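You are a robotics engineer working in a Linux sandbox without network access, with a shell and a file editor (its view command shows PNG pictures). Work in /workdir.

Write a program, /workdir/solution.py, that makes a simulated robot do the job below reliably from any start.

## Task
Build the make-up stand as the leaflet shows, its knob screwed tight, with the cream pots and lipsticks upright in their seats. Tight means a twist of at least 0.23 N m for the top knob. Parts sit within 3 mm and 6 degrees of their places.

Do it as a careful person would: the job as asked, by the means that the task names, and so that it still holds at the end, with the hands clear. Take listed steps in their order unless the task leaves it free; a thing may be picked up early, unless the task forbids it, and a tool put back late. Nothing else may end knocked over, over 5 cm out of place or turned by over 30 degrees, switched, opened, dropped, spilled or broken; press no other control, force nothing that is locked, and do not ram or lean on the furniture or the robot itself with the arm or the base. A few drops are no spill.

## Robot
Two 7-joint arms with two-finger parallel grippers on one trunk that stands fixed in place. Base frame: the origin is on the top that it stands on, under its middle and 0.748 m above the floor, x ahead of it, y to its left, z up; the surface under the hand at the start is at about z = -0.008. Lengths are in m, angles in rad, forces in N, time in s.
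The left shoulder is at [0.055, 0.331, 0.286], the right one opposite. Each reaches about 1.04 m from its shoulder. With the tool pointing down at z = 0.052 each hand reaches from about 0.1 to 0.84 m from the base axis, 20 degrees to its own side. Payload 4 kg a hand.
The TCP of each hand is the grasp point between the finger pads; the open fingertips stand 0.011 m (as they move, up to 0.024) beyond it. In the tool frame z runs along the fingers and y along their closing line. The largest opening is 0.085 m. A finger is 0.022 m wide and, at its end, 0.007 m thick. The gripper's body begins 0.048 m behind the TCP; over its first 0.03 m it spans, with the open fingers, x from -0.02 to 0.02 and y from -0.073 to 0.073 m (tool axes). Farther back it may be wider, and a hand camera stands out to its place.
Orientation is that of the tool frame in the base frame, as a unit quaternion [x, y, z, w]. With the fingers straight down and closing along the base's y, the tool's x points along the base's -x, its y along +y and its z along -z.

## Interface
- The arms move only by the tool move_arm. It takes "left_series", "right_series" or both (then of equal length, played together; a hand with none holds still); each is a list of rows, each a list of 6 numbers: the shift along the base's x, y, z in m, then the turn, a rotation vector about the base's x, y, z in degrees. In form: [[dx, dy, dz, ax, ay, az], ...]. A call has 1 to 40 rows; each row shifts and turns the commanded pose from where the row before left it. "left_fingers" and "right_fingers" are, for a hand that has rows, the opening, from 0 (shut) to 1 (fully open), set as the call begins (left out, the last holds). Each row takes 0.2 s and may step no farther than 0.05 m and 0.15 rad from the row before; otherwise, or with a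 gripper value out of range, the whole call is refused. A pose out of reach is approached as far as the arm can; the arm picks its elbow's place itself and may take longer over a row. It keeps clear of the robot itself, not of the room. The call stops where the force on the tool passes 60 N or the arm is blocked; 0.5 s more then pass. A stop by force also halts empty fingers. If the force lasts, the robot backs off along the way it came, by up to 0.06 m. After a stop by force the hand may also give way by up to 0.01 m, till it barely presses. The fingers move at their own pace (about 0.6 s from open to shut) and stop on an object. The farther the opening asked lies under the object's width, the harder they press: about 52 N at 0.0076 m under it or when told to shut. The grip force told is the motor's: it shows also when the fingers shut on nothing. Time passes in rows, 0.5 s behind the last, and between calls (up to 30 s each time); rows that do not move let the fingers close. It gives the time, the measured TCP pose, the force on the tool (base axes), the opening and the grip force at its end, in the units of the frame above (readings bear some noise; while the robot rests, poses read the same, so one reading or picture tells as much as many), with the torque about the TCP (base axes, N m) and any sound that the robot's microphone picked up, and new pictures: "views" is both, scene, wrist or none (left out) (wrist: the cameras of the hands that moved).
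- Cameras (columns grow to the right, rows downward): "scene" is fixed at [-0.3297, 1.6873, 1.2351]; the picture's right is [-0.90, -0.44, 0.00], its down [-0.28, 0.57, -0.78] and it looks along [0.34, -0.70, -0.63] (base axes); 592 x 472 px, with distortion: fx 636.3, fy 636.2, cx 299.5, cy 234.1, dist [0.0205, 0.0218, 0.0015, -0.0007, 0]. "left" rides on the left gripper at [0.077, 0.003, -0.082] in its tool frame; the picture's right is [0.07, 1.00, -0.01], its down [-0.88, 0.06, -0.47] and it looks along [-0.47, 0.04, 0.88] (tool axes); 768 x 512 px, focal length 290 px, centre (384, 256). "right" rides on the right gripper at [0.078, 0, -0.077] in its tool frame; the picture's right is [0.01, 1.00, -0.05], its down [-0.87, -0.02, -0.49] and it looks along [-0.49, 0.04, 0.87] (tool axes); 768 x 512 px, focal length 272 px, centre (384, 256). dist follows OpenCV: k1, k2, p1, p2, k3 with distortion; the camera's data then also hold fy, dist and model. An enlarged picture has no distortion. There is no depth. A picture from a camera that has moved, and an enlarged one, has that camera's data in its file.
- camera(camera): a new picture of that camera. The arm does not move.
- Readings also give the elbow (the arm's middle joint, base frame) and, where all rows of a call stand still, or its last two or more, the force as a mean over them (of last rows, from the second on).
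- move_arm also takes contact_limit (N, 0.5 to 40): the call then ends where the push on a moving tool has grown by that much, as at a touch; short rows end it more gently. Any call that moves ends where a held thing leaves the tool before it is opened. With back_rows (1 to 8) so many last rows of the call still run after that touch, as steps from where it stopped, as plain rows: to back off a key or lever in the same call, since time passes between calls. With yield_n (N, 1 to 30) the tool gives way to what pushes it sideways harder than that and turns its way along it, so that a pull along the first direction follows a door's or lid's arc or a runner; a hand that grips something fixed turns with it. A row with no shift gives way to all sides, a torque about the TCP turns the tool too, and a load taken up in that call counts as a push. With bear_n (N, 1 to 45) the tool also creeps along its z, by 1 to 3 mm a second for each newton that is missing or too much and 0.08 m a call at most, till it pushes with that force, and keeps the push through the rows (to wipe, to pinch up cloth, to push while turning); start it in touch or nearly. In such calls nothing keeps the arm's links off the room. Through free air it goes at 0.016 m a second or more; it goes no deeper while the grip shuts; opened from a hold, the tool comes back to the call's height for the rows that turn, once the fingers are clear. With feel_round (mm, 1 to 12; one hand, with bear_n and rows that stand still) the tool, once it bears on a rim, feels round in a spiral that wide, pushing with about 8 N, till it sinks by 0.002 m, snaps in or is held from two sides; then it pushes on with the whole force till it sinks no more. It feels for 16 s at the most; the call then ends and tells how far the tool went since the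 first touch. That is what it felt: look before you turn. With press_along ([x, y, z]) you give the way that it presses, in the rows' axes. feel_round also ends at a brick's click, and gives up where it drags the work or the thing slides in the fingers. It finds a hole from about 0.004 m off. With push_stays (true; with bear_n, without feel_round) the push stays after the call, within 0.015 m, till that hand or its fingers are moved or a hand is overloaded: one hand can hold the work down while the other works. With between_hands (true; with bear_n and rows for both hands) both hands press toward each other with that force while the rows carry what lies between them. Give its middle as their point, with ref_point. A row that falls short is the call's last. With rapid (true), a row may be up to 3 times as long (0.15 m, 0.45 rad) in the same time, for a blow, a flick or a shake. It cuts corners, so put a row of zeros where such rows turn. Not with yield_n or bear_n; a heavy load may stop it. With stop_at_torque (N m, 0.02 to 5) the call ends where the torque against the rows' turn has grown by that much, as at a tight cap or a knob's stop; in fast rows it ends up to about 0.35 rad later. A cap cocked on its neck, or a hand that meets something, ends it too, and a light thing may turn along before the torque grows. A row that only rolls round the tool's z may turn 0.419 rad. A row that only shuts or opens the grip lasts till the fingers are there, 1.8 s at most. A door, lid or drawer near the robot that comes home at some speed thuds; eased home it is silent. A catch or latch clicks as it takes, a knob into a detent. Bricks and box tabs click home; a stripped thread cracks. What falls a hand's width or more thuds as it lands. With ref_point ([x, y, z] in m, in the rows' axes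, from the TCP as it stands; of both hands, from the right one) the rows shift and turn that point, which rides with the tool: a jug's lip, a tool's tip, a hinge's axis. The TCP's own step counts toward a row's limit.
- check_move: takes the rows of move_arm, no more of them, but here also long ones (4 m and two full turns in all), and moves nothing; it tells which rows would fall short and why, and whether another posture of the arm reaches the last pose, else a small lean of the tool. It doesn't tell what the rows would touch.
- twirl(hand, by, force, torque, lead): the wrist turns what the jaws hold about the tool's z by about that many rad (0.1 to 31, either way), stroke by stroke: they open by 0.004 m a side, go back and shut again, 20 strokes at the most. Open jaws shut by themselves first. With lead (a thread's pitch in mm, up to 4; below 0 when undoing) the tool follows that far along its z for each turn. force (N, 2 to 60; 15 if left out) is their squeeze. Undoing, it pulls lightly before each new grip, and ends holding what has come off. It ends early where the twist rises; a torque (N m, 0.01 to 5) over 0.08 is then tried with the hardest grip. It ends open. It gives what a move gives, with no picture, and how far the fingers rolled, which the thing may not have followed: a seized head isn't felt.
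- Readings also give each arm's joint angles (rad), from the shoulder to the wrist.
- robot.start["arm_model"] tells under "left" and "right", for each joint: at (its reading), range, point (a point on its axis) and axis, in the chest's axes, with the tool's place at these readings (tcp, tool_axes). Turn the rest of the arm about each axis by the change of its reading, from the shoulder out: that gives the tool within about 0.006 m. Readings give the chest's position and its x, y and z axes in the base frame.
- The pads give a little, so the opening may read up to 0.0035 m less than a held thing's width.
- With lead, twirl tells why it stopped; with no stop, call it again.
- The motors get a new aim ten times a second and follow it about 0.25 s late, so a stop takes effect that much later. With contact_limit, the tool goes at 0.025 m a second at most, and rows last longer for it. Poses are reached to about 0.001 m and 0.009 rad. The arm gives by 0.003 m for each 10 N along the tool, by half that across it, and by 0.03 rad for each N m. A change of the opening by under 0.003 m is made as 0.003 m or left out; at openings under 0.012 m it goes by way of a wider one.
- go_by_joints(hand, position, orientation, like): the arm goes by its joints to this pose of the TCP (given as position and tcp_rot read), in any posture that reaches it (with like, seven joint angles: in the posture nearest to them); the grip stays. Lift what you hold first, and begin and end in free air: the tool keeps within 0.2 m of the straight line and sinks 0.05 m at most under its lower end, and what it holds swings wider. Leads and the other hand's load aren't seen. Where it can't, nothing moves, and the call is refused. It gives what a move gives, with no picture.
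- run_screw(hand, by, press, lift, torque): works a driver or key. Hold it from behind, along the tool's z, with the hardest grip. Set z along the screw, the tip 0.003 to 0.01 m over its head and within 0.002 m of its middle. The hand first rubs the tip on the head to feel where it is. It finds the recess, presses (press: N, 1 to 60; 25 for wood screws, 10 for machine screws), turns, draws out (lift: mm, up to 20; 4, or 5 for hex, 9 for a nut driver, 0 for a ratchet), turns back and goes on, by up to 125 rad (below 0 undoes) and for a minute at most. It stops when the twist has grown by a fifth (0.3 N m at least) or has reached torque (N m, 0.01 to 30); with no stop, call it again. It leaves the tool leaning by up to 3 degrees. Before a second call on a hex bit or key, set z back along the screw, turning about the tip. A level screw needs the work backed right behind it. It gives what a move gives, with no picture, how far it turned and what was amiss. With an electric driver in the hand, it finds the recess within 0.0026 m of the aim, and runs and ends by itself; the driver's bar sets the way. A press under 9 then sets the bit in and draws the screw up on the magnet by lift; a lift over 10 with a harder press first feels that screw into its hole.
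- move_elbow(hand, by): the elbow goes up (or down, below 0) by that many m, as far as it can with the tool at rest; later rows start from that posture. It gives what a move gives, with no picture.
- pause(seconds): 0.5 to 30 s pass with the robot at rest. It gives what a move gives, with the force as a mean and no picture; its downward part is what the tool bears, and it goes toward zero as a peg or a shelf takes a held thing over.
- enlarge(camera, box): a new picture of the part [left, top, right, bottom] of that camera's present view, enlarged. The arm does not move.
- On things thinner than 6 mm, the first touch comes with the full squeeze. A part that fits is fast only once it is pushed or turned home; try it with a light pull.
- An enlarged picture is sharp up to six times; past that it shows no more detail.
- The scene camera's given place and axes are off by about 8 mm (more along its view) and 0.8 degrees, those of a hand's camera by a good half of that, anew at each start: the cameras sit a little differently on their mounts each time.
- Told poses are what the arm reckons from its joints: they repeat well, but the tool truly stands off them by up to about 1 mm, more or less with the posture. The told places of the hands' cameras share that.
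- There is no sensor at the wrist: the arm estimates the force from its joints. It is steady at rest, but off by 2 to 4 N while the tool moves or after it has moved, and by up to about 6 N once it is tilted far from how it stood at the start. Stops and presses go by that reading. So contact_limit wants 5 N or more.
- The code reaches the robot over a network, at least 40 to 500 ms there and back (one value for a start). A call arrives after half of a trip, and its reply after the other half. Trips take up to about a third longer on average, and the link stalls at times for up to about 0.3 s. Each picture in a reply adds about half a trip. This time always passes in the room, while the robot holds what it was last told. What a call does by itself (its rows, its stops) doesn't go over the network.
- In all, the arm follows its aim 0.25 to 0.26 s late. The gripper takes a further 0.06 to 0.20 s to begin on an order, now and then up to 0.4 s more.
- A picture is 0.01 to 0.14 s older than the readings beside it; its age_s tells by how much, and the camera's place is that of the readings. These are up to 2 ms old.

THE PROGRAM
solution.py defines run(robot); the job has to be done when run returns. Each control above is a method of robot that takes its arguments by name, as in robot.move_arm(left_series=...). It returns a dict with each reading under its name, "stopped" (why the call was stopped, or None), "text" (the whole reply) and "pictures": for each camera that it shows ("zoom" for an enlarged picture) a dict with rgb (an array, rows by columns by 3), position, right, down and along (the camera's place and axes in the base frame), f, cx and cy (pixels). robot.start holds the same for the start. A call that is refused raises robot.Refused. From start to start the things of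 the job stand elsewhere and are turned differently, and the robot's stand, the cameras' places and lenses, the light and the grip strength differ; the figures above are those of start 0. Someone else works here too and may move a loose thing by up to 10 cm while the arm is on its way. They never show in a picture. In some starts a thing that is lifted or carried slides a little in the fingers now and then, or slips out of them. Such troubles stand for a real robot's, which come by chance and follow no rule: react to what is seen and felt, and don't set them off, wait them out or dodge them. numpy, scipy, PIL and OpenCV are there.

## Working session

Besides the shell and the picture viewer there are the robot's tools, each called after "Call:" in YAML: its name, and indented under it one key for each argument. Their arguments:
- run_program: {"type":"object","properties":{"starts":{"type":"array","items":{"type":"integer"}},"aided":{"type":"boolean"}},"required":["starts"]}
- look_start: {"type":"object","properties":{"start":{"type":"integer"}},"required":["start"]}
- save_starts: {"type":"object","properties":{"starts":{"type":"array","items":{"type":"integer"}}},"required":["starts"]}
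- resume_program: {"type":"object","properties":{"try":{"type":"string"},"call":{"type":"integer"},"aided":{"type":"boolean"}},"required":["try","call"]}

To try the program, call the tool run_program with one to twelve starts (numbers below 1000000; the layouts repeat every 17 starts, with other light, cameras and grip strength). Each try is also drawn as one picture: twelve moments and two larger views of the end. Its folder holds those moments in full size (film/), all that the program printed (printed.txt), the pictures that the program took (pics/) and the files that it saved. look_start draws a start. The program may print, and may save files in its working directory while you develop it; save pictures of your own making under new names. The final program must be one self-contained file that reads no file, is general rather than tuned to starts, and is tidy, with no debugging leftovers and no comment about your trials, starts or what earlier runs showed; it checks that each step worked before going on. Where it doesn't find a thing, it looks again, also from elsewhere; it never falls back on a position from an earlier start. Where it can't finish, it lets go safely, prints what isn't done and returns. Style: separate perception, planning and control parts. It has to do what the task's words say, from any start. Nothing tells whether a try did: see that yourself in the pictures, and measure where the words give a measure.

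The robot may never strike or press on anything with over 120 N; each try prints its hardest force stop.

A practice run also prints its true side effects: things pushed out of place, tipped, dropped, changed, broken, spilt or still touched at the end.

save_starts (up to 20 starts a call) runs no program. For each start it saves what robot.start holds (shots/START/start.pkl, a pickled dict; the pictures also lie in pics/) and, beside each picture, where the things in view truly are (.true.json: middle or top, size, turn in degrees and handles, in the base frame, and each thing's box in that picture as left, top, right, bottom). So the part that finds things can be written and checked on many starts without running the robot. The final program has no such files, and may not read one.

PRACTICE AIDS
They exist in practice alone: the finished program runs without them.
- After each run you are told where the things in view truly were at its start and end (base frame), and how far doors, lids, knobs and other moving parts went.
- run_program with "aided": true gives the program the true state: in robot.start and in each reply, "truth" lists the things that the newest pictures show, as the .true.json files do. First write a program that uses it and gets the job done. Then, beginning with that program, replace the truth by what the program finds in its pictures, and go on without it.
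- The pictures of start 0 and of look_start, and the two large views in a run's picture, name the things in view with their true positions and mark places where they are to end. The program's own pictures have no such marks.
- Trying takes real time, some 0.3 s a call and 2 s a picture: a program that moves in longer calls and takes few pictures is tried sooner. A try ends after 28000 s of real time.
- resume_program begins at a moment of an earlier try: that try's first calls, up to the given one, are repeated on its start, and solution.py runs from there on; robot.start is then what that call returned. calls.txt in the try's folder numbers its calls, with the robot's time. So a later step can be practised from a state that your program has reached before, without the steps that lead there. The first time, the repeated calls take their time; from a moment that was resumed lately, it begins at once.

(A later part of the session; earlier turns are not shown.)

```bash
cd /workdir && cat src/k_handler.py
```

```text
# =====================================================================================
# Control: picking up, putting down and screwing
# =====================================================================================

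class Handler(Scout):
    """Handles parts, guided by the camera of the hand that does it."""

    # Where to try after each look if a part does not go in: mm across and along the fingers' closing line.
    NUDGES = [[(0, 0), (0, 0), (1, 0), (-1, 0)],
              [(0, 0), (0, 0.8), (0, -0.8), (2, 0), (-2, 0)],
              [(0, 0), (1.2, 0.8), (-1.2, -0.8), (1.2, -0.8), (-1.2, 0.8)]]
    TIGHT, TWIST_NOISE = 0.24, 0.1  # N m
    STROKE, PITCH = 4.8, 1.25  # of the wrist in rad, of the knob's thread in mm

    def _hover(self, options, height, opening=None, **manner):
        """Goes to a height above the first of the options that can be reached, and returns that option."""
        tools = [raised(option.tool, height) for option in options[:12]]
        above = [option._replace(tool=tool, joints=option.arm.kinematics.follow([option.joints], tool[None], 6)[0][0])
                 for option, tool in zip(options, tools)]
        taken = self.go(above, opening, **manner)
        return taken._replace(tool=raised(taken.tool, -height))

    def _views_of(self, arm, thing, thorough=False):
        """A close view of a thing below the hand, and before that one from aside if it may sit askew."""
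        views, above = [], arm.pose
        shifts = [above[:3, 1] * side + UP * up for up in (0, 0.05) for side in (0.08, -0.08, 0.05, -0.05)]
        if (thorough or may_sit_askew(thing)) and self.shift(arm, shifts):
            views.append(arm.look(thing.corners))
            arm.move(above)
        return views + [arm.look(thing.corners)]

    def _refind(self, thing, views, first):
        found = refound(self.scene.settled(thing) if first else thing, views, self.scene.near(thing), first)
        if not found:
            self.scene.lose([thing])
            raise Trouble(f"the {thing.kind} is no longer where it was")
        thing.pose = self.scene.settled(found).pose

    def pick(self, transfer):
        _, arm, thing, hold, grasp, joints = transfer
        note("PICK", arm.name, thing.kind, thing.middle, "cost %.1f lean %.0f" % (transfer.cost, 180 - tilt_of(grasp) / DEG))  #dev
        self._hover([Option(0, arm, thing.pose @ grasp, joints)], HOVER, hold.opening, wary=len(self.scene.filled) < 2)
        self.check_below(arm)
        planned = thing.pose
        self._refind(thing, self._views_of(arm, thing), first=True)
        if gap(planned, thing.pose)[1] > 20 * DEG or not self.planner.can_grip(self.scene, transfer):
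            raise Trouble(f"the {thing.kind} needs another grip than it seemed to")
        arm.move(hold.withdrawn(thing.pose @ grasp, thing, 0.01))
        self._refind(thing, [arm.look(thing.corners)], first=False)
        arm.move(hold.withdrawn(thing.pose @ grasp, thing, 0.003))
        if arm.feel(raised(thing.pose @ grasp, -hold.plunge)) > 3 * MM:
            raise Missed(f"the fingers met something on their way to the {thing.kind}")
        load = thing.at(inverse(arm.pose) @ thing.pose)
        if not (arm.grip_gently if thing.kind == "pot" else arm.grip)(hold.width):
            arm.open_to(hold.opening)
            raise Missed(f"the fingers did not get hold of the {thing.kind}")
        self.scene.lose([thing])
        arm.load, arm.hold = load, hold
        arm.move(raised(arm.pose, 0.012), raised(arm.pose, 0.04))

    def hand_over(self, offer, transfer):
        """Passes a load to the other hand."""
        giver, (_, taker, _, hold, grasp, joints) = offer.arm, transfer
        note("HAND OVER", giver.name, offer.tool[:3, 3], "cost %.1f" % transfer.cost, giver.joints, offer.joints)  #dev
        self.go([offer])
        self._check_load(giver)
        self.go([posture_option(taker, joints)], hold.opening, make_way=False)
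        taker.way_out, thing, views = taker.pose, giver.held, []
        for way in (0.07, 0.04):
            taker.move(thing.pose @ grasp @ pose(-way * UP))
            views.append(taker.look(thing.corners))
            thing = as_shown(thing, views, [giver.hand])
            if not thing:
                raise Trouble(f"the {transfer.thing.kind} is not to be seen in the hand that should hold it")
        taker.move(thing.pose @ grasp @ pose(-0.028 * UP))
        if taker.feel(thing.pose @ grasp) > 3 * MM or not taker.grip(hold.width):
            raise Trouble(f"the {taker.name} hand did not get hold of the {thing.kind}")
        taker.way_out = giver.load = None
        taker.load, taker.hold = thing.at(inverse(taker.pose) @ thing.pose), hold
        giver.open_to(giver.hold.opening)
        giver.move(giver.pose @ pose(-0.06 * UP))

    def shove(self, thing, options, shift):
        """Slides a thing along with shut fingers, which push it from behind or else bear on it."""
        _, arm, tool, _ = self._hover(options, HOVER, 0.0)
        note("SHOVE", arm.name, thing.kind, shift, apply(inverse(thing.pose), apply(tool, UP * .024)))  #dev
        self.scene.lose([thing])
        on_top = (apply(tool, UP * finger_reach(0)) - thing.middle) @ shift > 0
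        arm.feel(raised(tool, -3 * MM * on_top))
        for way in [-4.5 * MM * UP] * int(on_top) + [shift, 0.008 * (UP - unit(shift))]:
            arm.feel(shifted(arm.pose, way), 15)

    def _check_load(self, arm, may_slide=True, in_doubt=False):
        """Looks how the load sits in the fingers. It counts as having slid only if that fits clearly better.

        Where that is in doubt, the other hand's camera has to tell: the hand's own sees a divider only edge on, for one.
        """
        held, others = arm.held, self.scene.near(arm.held)
        view = arm.look(held.corners, of_load=True)
        fit = steady_in_grip(held, view, others, arm.pose)
        if "divider" in held.kind and not arm.hold.plunge:
            in_doubt |= fit.weakest < 0.5
        elif may_slide and fit.weakest < 0.8:
            slid = slid_in_grip(held, view, others, arm.pose)
            if slid.support > 0.97 * fit.support and slid.quality + slid.weakest > fit.quality + fit.weakest + 0.2:
                in_doubt |= slid.quality * slid.count < 1.1 * fit.quality * fit.count
                note("SLID", in_doubt)  #dev
                fit = slid
        if may_slide and in_doubt and held.shape.radius < 0.06 and (side_view := self._view_from_aside(arm)):
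            slid = slid_in_grip(held, side_view, others, arm.pose)
            fit = steady_in_grip(held.at(slid.pose), view, others, arm.pose) if slid.quality > 0.6 else fit
        if fit.quality > 0.3 or fit.count < 20:
            arm.load = held.at(inverse(arm.pose) @ fit.pose)

    def _view_from_aside(self, holder):
        """A close view of an arm's load from the other hand, or None if that cannot get one."""
        try:
            arm = self.go(self.planner.side_looks(self.scene, holder), LOOKING_WIDTH, make_way=False).arm
        except NoRoute:
            return None
        view = arm.look(holder.held.corners, 0.02)
        view.screens.append(holder.hand)
        self.rest(arm)
        return view

    def _carry(self, arm, goal, symmetry, height):
        """Takes the load to a height above a goal, and returns the like turn in which it arrives."""
        tools = goal @ like_turns(symmetry) @ inverse(arm.load.pose)
        options = self.planner.options(arm, self.planner.space(self.scene), tools, hand_balls(arm.hold.opening), height, -3 * MM)
        return inverse(goal) @ self._hover(by_cost(options), height).tool @ arm.load.pose

    @staticmethod
    def _lower(arm, goal, entry):
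        """Takes the load down to a goal, by feel from where it may meet something."""
        tool = goal @ inverse(arm.load.pose)
        if arm.pose[2, 3] > tool[2, 3] + entry + 0.015:
            arm.move(raised(tool, entry + 0.012))
        arm.move(raised(tool, entry + 0.004))
        arm.feel(raised(tool, -MM))

    @staticmethod
    def release(arm):
        """Lets go of the load, lifts the fingers clear of it, and returns it."""
        thing, arm.load = arm.held, None
        arm.open_to(arm.hold.opening)
        arm.rise_to(arm.hold.withdrawn(arm.pose, thing, 0.02)[2, 3])
        return thing

    def set_down(self, arm, goal):
        """Stands the load on the table."""
        note("SET DOWN", arm.name, arm.load.kind, goal[:3, 3])  #dev
        goal = goal @ self._carry(arm, goal, arm.load.shape.symmetry, 0.04)
        self._check_load(arm)
        self._lower(arm, goal, 0.01)
        self._check_load(arm, may_slide="divider" not in arm.load.kind)
        if (gap(arm.held.pose, goal) > [5 * MM, 5 * DEG]).any():
            raise Trouble(f"something is in the way where the {arm.load.kind} was to stand")
        self.scene.take_in(self.release(arm))

    def _sight_stand(self, arm, place):
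        """Finds the stand anew with the loaded hand above a place. A tier in the hand has to be held aside for that."""
        scene, above = self.scene, arm.pose
        anchors = [scene.part_at(anchor) for anchor in scene.anchors(place)]
        if "tier" in place.kind:
            marks = [anchors[0].corners[::9], apply(scene.stand, np.outer(np.linspace(110, STUD_TOP, 9), UP) * scene.unit)]
            shifts = [heading(turn * DEG) * way for turn in range(0, 360, 30) for way in (0.1, 0.14, 0.18)]
            self.shift(arm, sorted(shifts, key=lambda shift: 3 * norm(shift) - sum(
                in_sight(points, arm.outlook(shifted(above, shift))).mean() for points in marks)))
            if place.kind == "large tier":
                self.check_below(arm)
        for anchor in scene.anchors(place):
            if not scene.sight_stand(anchor, place, arm.look(scene.telling_corners(anchor))):
                raise Trouble(f"the {anchor.kind} is not where it was")
        if arm.pose is not above:
            arm.move(above)

    def _work_in(self, arm, place, goal, nudges):
        """Lowers the load at each of the nudges till it is down, or so deep that it will settle. Tells whether it is."""
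        closing, entry, enough = arm.pose[:3, 1], place.entry, 2.5 * MM
        for across, along in nudges:
            self._lower(arm, shifted(goal, (across * np.cross(closing, UP) + along * closing) * MM), entry)
            self._check_load(arm, may_slide=place.kind == "pot")
            entry = arm.held.pose[2, 3] - goal[2, 3]
            note("DOWN", place.kind, across, along, "off", (difference(arm.held.pose, goal) / np.repeat([MM, DEG], 3)).round(1))  #dev
            if entry < enough:
                return True
            enough = np.clip(0.3 * (place.entry - place.proud), 2.5 * MM, 8 * MM)
            arm.rise_to(arm.pose[2, 3] + 0.008)
        return False

    def insert(self, arm, place):
        """Puts the load into its place on the stand."""
        scene = self.scene
        note("INSERT", arm.name, place.kind, scene.places.index(place))  #dev
        turn = self._carry(arm, scene.goal(place), arm.load.shape.symmetry, place.entry + 0.03)
        height = arm.pose[2, 3]
        for attempt, nudges in enumerate(self.NUDGES):
            self._check_load(arm, in_doubt=attempt > 0)
            self._sight_stand(arm, place)
            goal = scene.goal(place) @ turn
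            if self._work_in(arm, place, goal, nudges):
                break
            arm.rise_to(height)
        else:
            raise Trouble(f"the {place.kind} does not go into its place")
        part = self.release(arm).at(goal)
        others = scene.near(part)
        scene.filled.append(place)
        for thorough in (False, True):
            found = as_shown(part, self._views_of(arm, part, thorough), others)
            note("LEFT", place.kind, "off", (difference((found or part).pose, goal) / np.repeat([MM, DEG], 3)).round(1))  #dev
            if found and scene.sits_well(found, place):
                return
        scene.filled.remove(place)
        if not found:
            raise Dropped(part, "did not stay in its place")
        scene.take_in(found)
        raise Trouble(f"the {place.kind} does not sit well")

    def turn_stand(self, option, angle):
        """Turns the stand on the spot by its post."""
        scene, arm = self.scene, option.arm
        hold, grasp = holds(scene.built()[0], scene.unit)[0], inverse(scene.stand) @ option.tool
        note("TURN", arm.name, angle / DEG, option.cost)  #dev
        self._hover([option], HOVER, hold.opening)
        self._sight_stand(arm, scene.knob_place)
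        scene.stand_sure = False
        arm.move(hold.withdrawn(scene.stand @ grasp, scene.built()[0], 0.003))
        if arm.feel(scene.stand @ grasp) > 3 * MM or not arm.grip(hold.width, hardest=True):
            raise Trouble("the fingers did not get hold of the post")
        arm.ease_round(angle, 2 * MM)
        scene.stand = upright(*scene.stand[:3, 3], yaw_of(arm.pose @ inverse(grasp)))
        arm.open_to(hold.opening)
        arm.rise_to(arm.pose[2, 3] + HOVER)

    def _straddle(self, option):
        """Puts the fingers loosely round a long divider, which keeps the stand from turning."""
        scene, arm = self.scene, option.arm
        tier = scene.steps[1][0]
        tool = inverse(scene.stand) @ option.tool
        self.go([option._replace(tool=option.tool @ pose(-STRADDLING_WAY * UP))], STRADDLING_WIDTH)
        if not scene.sight_stand(tier, Place("hand", tool), arm.look(scene.telling_corners(tier)), least=0.35):
            raise Trouble("the large tier is not where it was")
        arm.move(scene.stand @ tool @ pose(-STRADDLING_WAY * UP))
        arm.way_out = arm.pose
        if arm.feel(scene.stand @ tool) > 5 * MM:
            raise Trouble("the fingers met something on their way to hold the stand")
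        arm.open_to(7.5 * MM)

    def tighten(self, place):
        """Screws the knob down with one hand while the other holds the stand."""
        scene, plan = self.scene, self.planner.screwing(self.scene)
        if not plan:
            raise NoRoute("the hands have no room to screw the knob down")
        holding, turning = plan
        arm, hold = turning.arm, holds(scene.part_at(place), scene.unit)[0]
        note("TIGHTEN", arm.name, holding.cost, turning.cost)  #dev
        self._straddle(holding)
        self._hover([turning], HOVER, hold.opening, make_way=False)
        axes, grip_height = turning.tool[:3, :3], hold.grasps[hold.costs.argmin()][2, 3]
        free_twists, twists = [], []
        knob = self._sight_knob(arm, place)
        arm.move(hold.withdrawn(pose(knob + UP * grip_height, axes), scene.part_at(place).at(pose(knob)), 0.005))
        for _ in range(16):
            arm.roll(arm.room_to_roll() - self.STROKE - 0.5, 0.4)
            if arm.feel(pose(knob + UP * grip_height, tool_axes(yaw_of(arm.pose)))) > 3 * MM or not arm.grip(hold.width, hardest=True):
                raise Trouble("the fingers did not get hold of the knob")
            free_twists.append(arm.twist)
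            sink = min(self.STROKE / (2 * math.pi) * self.PITCH * scene.unit, max(knob[2] - scene.part_at(place).pose[2, 3], 0))
            arm.roll(self.STROKE, 0.12, sink, stop_at_torque=0.3)
            free_twists += [] if arm.stopped else [arm.twist]
            tight = arm.stopped and self._gets_tight(arm, twists, np.median(free_twists))
            arm.open_to(hold.opening)
            if tight:
                arm.rise_to(arm.pose[2, 3] + HOVER)
                if self._sight_knob(arm, place)[2] > scene.part_at(place).pose[2, 3] + 3 * MM:
                    raise Trouble("the knob binds before it is down")
                return
            knob = knob - UP * sink
        raise Trouble("the knob does not get tight")

    def _gets_tight(self, arm, twists, zero):
        """Inches the knob round till the mean of the latest twists shows beyond doubt that it is tight. Tells whether it did."""
        for twist in arm.inch_round():
            twists.append(twist - zero)
            if any(np.mean(twists[-count:]) > self.TIGHT + 2.5 * self.TWIST_NOISE / math.sqrt(count) for count in range(3, len(twists) + 1)):
                note("TIGHT", np.array(twists[-8:]))  #dev
                return True
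        return False

    def _sight_knob(self, arm, place):
        """Where the knob is on its thread."""
        scene, tier = self.scene, self.scene.anchors(place)[0]
        if not scene.sight_stand(tier, place, arm.look(scene.telling_corners(tier)), range(-12, 7, 3)):
            raise Trouble("the small tier is not where it was")
        seated, others = scene.part_at(place), scene.built(but=place)
        view = arm.look(seated.corners, 0.02)
        start = slide([seated.at(raised(seated.pose, up)) for up in np.arange(0, place.proud + 2 * MM, MM)], view, others, 0.5 * MM)
        fit = Fit(start, [view], [0.0005, 0.0005, 0.002, 0.003, 0.003, 0.003], others, 2 * MM, spacing=fine_spacing(start))
        shot("knob", view, seated, fit, others)  #dev
        if not bears_out(fit, seated, view, others, 0.35):
            scene.filled.remove(place)
            raise Dropped(seated, "has come off")
        return fit.pose[:3, 3]

    def back_off(self, arm):
        """Takes an arm out of whatever it was doing."""
        if arm.way_out is not None:
            way_out, arm.way_out = arm.way_out, None
            arm.open_to(STRADDLING_WIDTH)
            arm.move(way_out)
        elif not arm.load and arm.squeeze > 0.5:
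            arm.open_to(arm.width + 0.01)
```

Call:
run_program:
  starts: [249,250,251,252,253,254,255]

```text
start 249: the program ran to its end; ended at 1174 s after 769 calls; force stops 0; side effects: none; picture: runs/058_start249/film.png
truly, at the start (base frame, m): stand foot middle [0.289, -0.036, 0.073], turned -117.0 degrees; large tier middle [0.476, 0.206, 0.007], turned -91.0 degrees; small tier middle [0.547, -0.404, 0.007], turned 80.0 degrees; square sleeve middle [0.324, -0.163, 0.029], turned 176.0 degrees; long divider middle [0.272, -0.342, 0.017], turned -5.0 degrees; long divider middle [0.281, -0.308, 0.017], turned 177.0 degrees; long divider middle [0.311, 0.194, 0.017], turned -5.0 degrees; long divider middle [0.325, 0.263, 0.017], turned -3.0 degrees; short divider middle [0.281, -0.238, 0.014], turned -5.0 degrees; short divider middle [0.278, -0.273, 0.014], turned -5.0 degrees; short divider middle [0.314, 0.228, 0.014], turned 175.0 degrees; short divider middle [0.308, 0.159, 0.014], turned -5.0 degrees; cream pot middle [0.099, 0.131, 0.011], turned 155.0 degrees; lipstick middle [0.387, -0.159, 0.027], turned -124.0 degrees; cream pot middle [0.424, 0.058, 0.011], turned -46.0 degrees; lipstick middle [0.356, -0.289, 0.027], turned -143.0 degrees
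truly, at the end (base frame, m): large tier middle [0.287, -0.033, 0.024], turned -123.0 degrees; small tier middle [0.287, -0.033, 0.126], turned 57.0 degrees; square sleeve middle [0.287, -0.033, 0.075], turned 147.0 degrees; long divider middle [0.333, -0.062, 0.034], turned -33.0 degrees; long divider middle [0.242, -0.003, 0.034], turned -33.0 degrees; long divider middle [0.258, -0.078, 0.034], turned -123.0 degrees; short divider middle [0.252, -0.01, 0.131], turned -33.0 degrees; short divider middle [0.31, 0.002, 0.131], turned 57.0 degrees; short divider middle [0.265, -0.067, 0.131], turned -123.0 degrees; short divider middle [0.321, -0.055, 0.131], turned -33.0 degrees; cream pot middle [0.299, -0.088, 0.032], turned 59.0 degrees; lipstick middle [0.331, -0.024, 0.15], turned -102.0 degrees; lipstick middle [0.242, -0.043, 0.15], turned -108.0 degrees; cream pot middle [0.232, -0.044, 0.032], turned -105.0 degrees; lipstick middle [0.296, -0.076, 0.15], turned -156.0 degrees; cream pot middle [0.342, -0.022, 0.032], turned -105.0 degrees

start 250: the program ran to its end; ended at 1184 s after 767 calls; force stops 0; side effects: none; picture: runs/058_start250/film.png
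truly, at the start (base frame, m): stand foot middle [0.24, -0.009, 0.087], turned 99.0 degrees; large tier middle [0.525, 0.292, 0.016], turned -88.0 degrees; small tier middle [0.454, -0.286, 0.016], turned -120.0 degrees; square sleeve middle [0.371, -0.075, 0.039], turned 123.0 degrees; long divider middle [0.282, 0.324, 0.027], turned 18.0 degrees; long divider middle [0.294, 0.288, 0.027], turned 18.0 degrees; long divider middle [0.306, 0.252, 0.027], turned 18.0 degrees; long divider middle [0.325, 0.22, 0.027], turned 19.0 degrees; short divider middle [0.264, -0.199, 0.023], turned 26.0 degrees; short divider middle [0.28, -0.233, 0.023], turned 26.0 degrees; short divider middle [0.297, -0.267, 0.023], turned 26.0 degrees; short divider middle [0.323, -0.295, 0.023], turned 25.0 degrees; cream pot middle [0.497, 0.021, 0.02], turned 124.0 degrees; lipstick middle [0.129, -0.185, 0.038], turned 34.0 degrees; cream pot middle [0.214, 0.417, 0.02], turned -114.0 degrees; lipstick middle [0.169, -0.302, 0.038], turned -135.0 degrees
truly, at the end (base frame, m): large tier middle [0.263, -0.001, 0.034], turned -138.0 degrees; small tier middle [0.264, -0.001, 0.144], turned -137.0 degrees; square sleeve middle [0.263, -0.001, 0.089], turned 133.0 degrees; long divider middle [0.306, 0.039, 0.045], turned 43.0 degrees; long divider middle [0.221, -0.04, 0.045], turned -138.0 degrees; long divider middle [0.303, -0.044, 0.045], turned -48.0 degrees; short divider middle [0.297, 0.03, 0.151], turned 43.0 degrees; short divider middle [0.232, -0.03, 0.151], turned 43.0 degrees; short divider middle [0.234, 0.032, 0.151], turned -47.0 degrees; short divider middle [0.294, -0.033, 0.151], turned -47.0 degrees; cream pot middle [0.26, -0.062, 0.043], turned -57.0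 degrees; lipstick middle [0.266, 0.048, 0.171], turned 85.0 degrees; cream pot middle [0.324, -0.004, 0.043], turned -65.0 degrees; lipstick middle [0.262, -0.051, 0.171], turned -114.0 degrees; lipstick middle [0.312, -0.002, 0.171], turned -95.0 degrees; cream pot middle [0.202, 0.002, 0.043], turned -73.0 degrees

start 251: the program ran to its end; ended at 1123 s after 816 calls; force stops 0; side effects: none; picture: runs/058_start251/film.png
truly, at the start (base frame, m): stand foot middle [0.358, -0.029, 0.082], turned 15.0 degrees; large tier middle [0.456, 0.356, 0.009], turned -83.0 degrees; small tier middle [0.387, -0.25, 0.009], turned -74.0 degrees; square sleeve middle [0.501, -0.096, 0.033], turned 119.0 degrees; long divider middle [0.211, 0.426, 0.02], turned -5.0 degrees; long divider middle [0.207, 0.388, 0.02], turned -5.0 degrees; long divider middle [0.204, 0.349, 0.02], turned -5.0 degrees; long divider middle [0.201, 0.311, 0.02], turned -5.0 degrees; short divider middle [0.211, -0.116, 0.016], turned 6.0 degrees; short divider middle [0.215, -0.154, 0.016], turned 6.0 degrees; short divider middle [0.216, -0.194, 0.016], turned 6.0 degrees; short divider middle [0.223, -0.231, 0.016], turned 6.0 degrees; cream pot middle [0.321, 0.175, 0.013], turned 58.0 degrees; lipstick middle [0.201, 0.023, 0.031], turned -28.0 degrees; cream pot middle [0.218, 0.231, 0.013], turned 106.0 degrees; lipstick middle [0.212, 0.065, 0.031], turned -76.0 degrees
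truly, at the end (base frame, m): large tier middle [0.355, -0.028, 0.028], turned 101.0 degrees; small tier middle [0.356, -0.029, 0.141], turned -77.0 degrees; square sleeve middle [0.355, -0.029, 0.084], turned 102.0 degrees; long divider middle [0.296, -0.04, 0.039], turned -168.0 degrees; long divider middle [0.343, 0.031, 0.039], turned 101.0 degrees; long divider middle [0.368, -0.085, 0.039], turned -79.0 degrees; long divider middle [0.414, -0.016, 0.039], turned 11.0 degrees; short divider middle [0.366, -0.074, 0.147], turned 103.0 degrees; short divider middle [0.31, -0.04, 0.147], turned 13.0 degrees; short divider middle [0.345, 0.016, 0.147], turned 103.0 degrees; short divider middle [0.4, -0.019, 0.147], turned 13.0 degrees; cream pot middle [0.407, -0.062, 0.037], turned 55.0 degrees; lipstick middle [0.383, 0.014, 0.168], turned -13.0 degrees; cream pot middle [0.321, -0.081, 0.037], turned -31.0 degrees; lipstick middle [0.313, -0.003, 0.168], turned -33.0 degrees; cream pot middle [0.303, 0.006, 0.037], turned 124.0 degrees

start 252: the program ran to its end; ended at 1118 s after 709 calls; force stops 0; side effects: none; picture: runs/058_start252/film.png
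truly, at the start (base frame, m): stand foot middle [0.256, -0.138, 0.075], turned 168.0 degrees; large tier middle [0.497, -0.494, 0.012], turned -97.0 degrees; small tier middle [0.481, 0.148, 0.012], turned -175.0 degrees; square sleeve middle [0.223, -0.256, 0.033], turned -137.0 degrees; long divider middle [0.213, 0.204, 0.022], turned 33.0 degrees; long divider middle [0.224, 0.172, 0.022], turned 32.0 degrees; long divider middle [0.249, 0.148, 0.022], turned 33.0 degrees; long divider middle [0.268, 0.121, 0.022], turned 33.0 degrees; short divider middle [0.303, -0.357, 0.019], turned 12.0 degrees; short divider middle [0.31, -0.389, 0.019], turned 12.0 degrees; short divider middle [0.316, -0.422, 0.019], turned 12.0 degrees; short divider middle [0.323, -0.454, 0.019], turned 12.0 degrees; cream pot middle [0.386, -0.181, 0.016], turned 66.0 degrees; lipstick middle [0.458, -0.274, 0.032], turned 11.0 degrees; cream pot middle [0.172, -0.402, 0.016], turned -89.0 degrees; lipstick middle [0.091, -0.186, 0.032], turned -150.0 degrees
truly, at the end (base frame, m): stand foot middle [0.19, -0.082, 0.075], turned 168.0 degrees; large tier middle [0.19, -0.082, 0.029], turned -12.0 degrees; small tier middle [0.19, -0.082, 0.126], turned -101.0 degrees; square sleeve middle [0.19, -0.082, 0.077], turned 168.0 degrees; long divider middle [0.201, -0.031, 0.038], turned -102.0 degrees; long divider middle [0.24, -0.092, 0.038], turned -12.0 degrees; long divider middle [0.14, -0.071, 0.038], turned 168.0 degrees; long divider middle [0.18, -0.132, 0.038], turned -102.0 degrees; short divider middle [0.152, -0.074, 0.131], turned -11.0 degrees; short divider middle [0.229, -0.089, 0.131], turned -11.0 degrees; short divider middle [0.198, -0.042, 0.131], turned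 79.0 degrees; short divider middle [0.183, -0.12, 0.131], turned 79.0 degrees; cream pot middle [0.236, -0.052, 0.036], turned 30.0 degrees; lipstick middle [0.458, -0.274, 0.032], turned 11.0 degrees; cream pot middle [0.16, -0.036, 0.036], turned 59.0 degrees; lipstick middle [0.091, -0.186, 0.032], turned -150.0 degrees
Trying again: the short divider does not go into its place.
Trying again: the hands have no room to screw the knob down.
Trying again: the hands have no room to screw the knob down.
Trying again: the hands have no room to screw the knob down.
Trying again: the hands have no room to screw the knob down.
Trying again: the hands have no room to screw the knob down.
Trying again: the hands have no room to screw the knob down.
Trying again: the hands have no room to screw the knob down.
Trying again: the hands have no room to screw the knob down.
Trying again: the hands have no room to screw the knob down.
Trying again: the hands have no room to screw the knob down.
Trying again: the hands have no room to screw the knob down.
Trying again: the hands have no room to screw the knob down.
Trying again: the hands have no room to screw the knob down.
Trying again: the hands have no room to screw the knob down.
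Trying again: the hands have no room to screw the knob down.
Trying again: the hands have no room to screw the knob down.
Trying again: the hands have no room to screw the knob down.
Trying again: the hands have no room to screw the knob down.
Trying again: the hands have no room to screw the knob down.
Trying again: the hands have no room to screw the knob down.
Not done: 4 x lipstick, tightening the knob

start 253: the program ran to its end; ended at 1134 s after 815 calls; force stops 0; side effects: none; picture: runs/058_start253/film.png
truly, at the start (base frame, m): stand foot middle [0.306, -0.056, 0.071], turned -100.0 degrees; large tier middle [0.522, 0.184, 0.007], turned -106.0 degrees; small tier middle [0.389, -0.406, 0.007], turned -132.0 degrees; square sleeve middle [0.397, -0.278, 0.028], turned 171.0 degrees; long divider middle [0.207, -0.278, 0.017], turned -165.0 degrees; long divider middle [0.198, -0.245, 0.017], turned -165.0 degrees; long divider middle [0.368, 0.252, 0.017], turned -13.0 degrees; long divider middle [0.34, 0.154, 0.017], turned -12.0 degrees; short divider middle [0.189, -0.212, 0.013], turned 15.0 degrees; short divider middle [0.355, 0.221, 0.013], turned 168.0 degrees; short divider middle [0.216, -0.311, 0.013], turned -165.0 degrees; short divider middle [0.337, 0.19, 0.013], turned -12.0 degrees; cream pot middle [0.231, 0.159, 0.011], turned -24.0 degrees; lipstick middle [0.132, -0.182, 0.027], turned 107.0 degrees; cream pot middle [0.107, 0.123, 0.011], turned 172.0 degrees; lipstick middle [0.266, -0.387, 0.027], turned -8.0 degrees
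truly, at the end (base frame, m): large tier middle [0.305, -0.055, 0.024], turned 168.0 degrees; small tier middle [0.306, -0.055, 0.123], turned -103.0 degrees; square sleeve middle [0.306, -0.055, 0.073], turned 168.0 degrees; long divider middle [0.356, -0.066, 0.033], turned 168.0 degrees; long divider middle [0.316, -0.004, 0.033], turned -102.0 degrees; long divider middle [0.254, -0.044, 0.033], turned 168.0 degrees; long divider middle [0.294, -0.106, 0.033], turned -102.0 degrees; short divider middle [0.315, -0.015, 0.129], turned 78.0 degrees; short divider middle [0.267, -0.046, 0.129], turned 167.0 degrees; short divider middle [0.297, -0.094, 0.129], turned -103.0 degrees; short divider middle [0.345, -0.064, 0.129], turned -13.0 degrees; cream pot middle [0.275, -0.008, 0.031], turned -71.0 degrees; lipstick middle [0.269, -0.079, 0.146], turned 128.0 degrees; cream pot middle [0.352, -0.026, 0.031], turned -129.0 degrees; lipstick middle [0.33, -0.093, 0.146], turned 4.0 degrees; cream pot middle [0.334, -0.102, 0.031], turned 63.0 degrees

start 254: the program ran to its end; ended at 1288 s after 809 calls; force stops 0; side effects: none; picture: runs/058_start254/film.png
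truly, at the start (base frame, m): stand foot middle [0.333, 0.455, 0.075], turned 88.0 degrees; large tier middle [0.508, 0.11, 0.008], turned -89.0 degrees; small tier middle [0.56, 0.718, 0.008], turned -81.0 degrees; square sleeve middle [0.462, 0.368, 0.03], turned -148.0 degrees; long divider middle [0.382, 0.784, 0.019], turned -35.0 degrees; long divider middle [0.362, 0.755, 0.019], turned -35.0 degrees; long divider middle [0.301, 0.167, 0.019], turned 172.0 degrees; long divider middle [0.305, 0.237, 0.019], turned 172.0 degrees; short divider middle [0.3, 0.203, 0.015], turned -8.0 degrees; short divider middle [0.298, 0.274, 0.015], turned 173.0 degrees; short divider middle [0.322, 0.698, 0.015], turned -35.0 degrees; short divider middle [0.332, 0.734, 0.015], turned 146.0 degrees; cream pot middle [0.479, 0.533, 0.012], turned 26.0 degrees; lipstick middle [0.447, 0.476, 0.028], turned 54.0 degrees; cream pot middle [0.185, 0.557, 0.012], turned -136.0 degrees; lipstick middle [0.088, 0.186, 0.028], turned 11.0 degrees
truly, at the end (base frame, m): large tier middle [0.333, 0.456, 0.025], turned 172.0 degrees; small tier middle [0.334, 0.455, 0.128], turned -5.0 degrees; square sleeve middle [0.333, 0.455, 0.077], turned 174.0 degrees; long divider middle [0.341, 0.51, 0.035], turned 82.0 degrees; long divider middle [0.326, 0.402, 0.035], turned 82.0 degrees; long divider middle [0.279, 0.463, 0.035], turned -8.0 degrees; long divider middle [0.387, 0.448, 0.035], turned 172.0 degrees; short divider middle [0.375, 0.452, 0.134], turned -5.0 degrees; short divider middle [0.293, 0.459, 0.134], turned 175.0 degrees; short divider middle [0.337, 0.496, 0.134], turned -95.0 degrees; short divider middle [0.33, 0.413, 0.134], turned 85.0 degrees; cream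 pot middle [0.367, 0.409, 0.033], turned -91.0 degrees; lipstick middle [0.37, 0.485, 0.153], turned 63.0 degrees; cream pot middle [0.287, 0.422, 0.033], turned 75.0 degrees; lipstick middle [0.363, 0.42, 0.153], turned -6.0 degrees; cream pot middle [0.379, 0.489, 0.033], turned -54.0 degrees
Trying again: the large tier is no longer where it was.

start 255: the program ran to its end; ended at 1352 s after 875 calls; force stops 0; side effects: none; picture: runs/058_start255/film.png
truly, at the start (base frame, m): stand foot middle [0.258, 0.445, 0.075], turned 0.0 degrees; large tier middle [0.441, 0.755, 0.007], turned -90.0 degrees; small tier middle [0.427, 0.136, 0.007], turned -77.0 degrees; square sleeve middle [0.501, 0.382, 0.029], turned -155.0 degrees; long divider middle [0.217, 0.785, 0.018], turned 39.0 degrees; long divider middle [0.239, 0.757, 0.018], turned 39.0 degrees; long divider middle [0.262, 0.729, 0.018], turned 39.0 degrees; long divider middle [0.285, 0.701, 0.018], turned 39.0 degrees; short divider middle [0.214, 0.273, 0.014], turned 28.0 degrees; short divider middle [0.231, 0.241, 0.014], turned 28.0 degrees; short divider middle [0.247, 0.209, 0.014], turned 28.0 degrees; short divider middle [0.264, 0.177, 0.014], turned 28.0 degrees; cream pot middle [0.193, 0.078, 0.011], turned -130.0 degrees; lipstick middle [0.129, 0.453, 0.028], turned 154.0 degrees; cream pot middle [0.101, 0.532, 0.011], turned 108.0 degrees; lipstick middle [0.129, 0.273, 0.028], turned -145.0 degrees
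truly, at the end (base frame, m): stand foot middle [0.261, 0.444, 0.075], turned -94.0 degrees; large tier middle [0.261, 0.444, 0.025], turned -92.0 degrees; small tier middle [0.261, 0.444, 0.13], turned -93.0 degrees; square sleeve middle [0.261, 0.444, 0.078], turned -3.0 degrees; long divider middle [0.206, 0.447, 0.035], turned -2.0 degrees; long divider middle [0.263, 0.501, 0.035], turned 88.0 degrees; long divider middle [0.315, 0.442, 0.035], turned -2.0 degrees; long divider middle [0.259, 0.389, 0.035], turned -92.0 degrees; short divider middle [0.264, 0.486, 0.136], turned 87.0 degrees; short divider middle [0.219, 0.446, 0.136], turned -3.0 degrees; short divider middle [0.259, 0.402, 0.136], turned 87.0 degrees; short divider middle [0.304, 0.441, 0.136], turned -3.0 degrees; cream pot middle [0.301, 0.402, 0.033], turned -173.0 degrees; lipstick middle [0.23, 0.479, 0.155], turned 158.0 degrees; cream pot middle [0.218, 0.406, 0.033], turned -56.0 degrees; lipstick middle [0.293, 0.409, 0.155], turned -178.0 degrees
```

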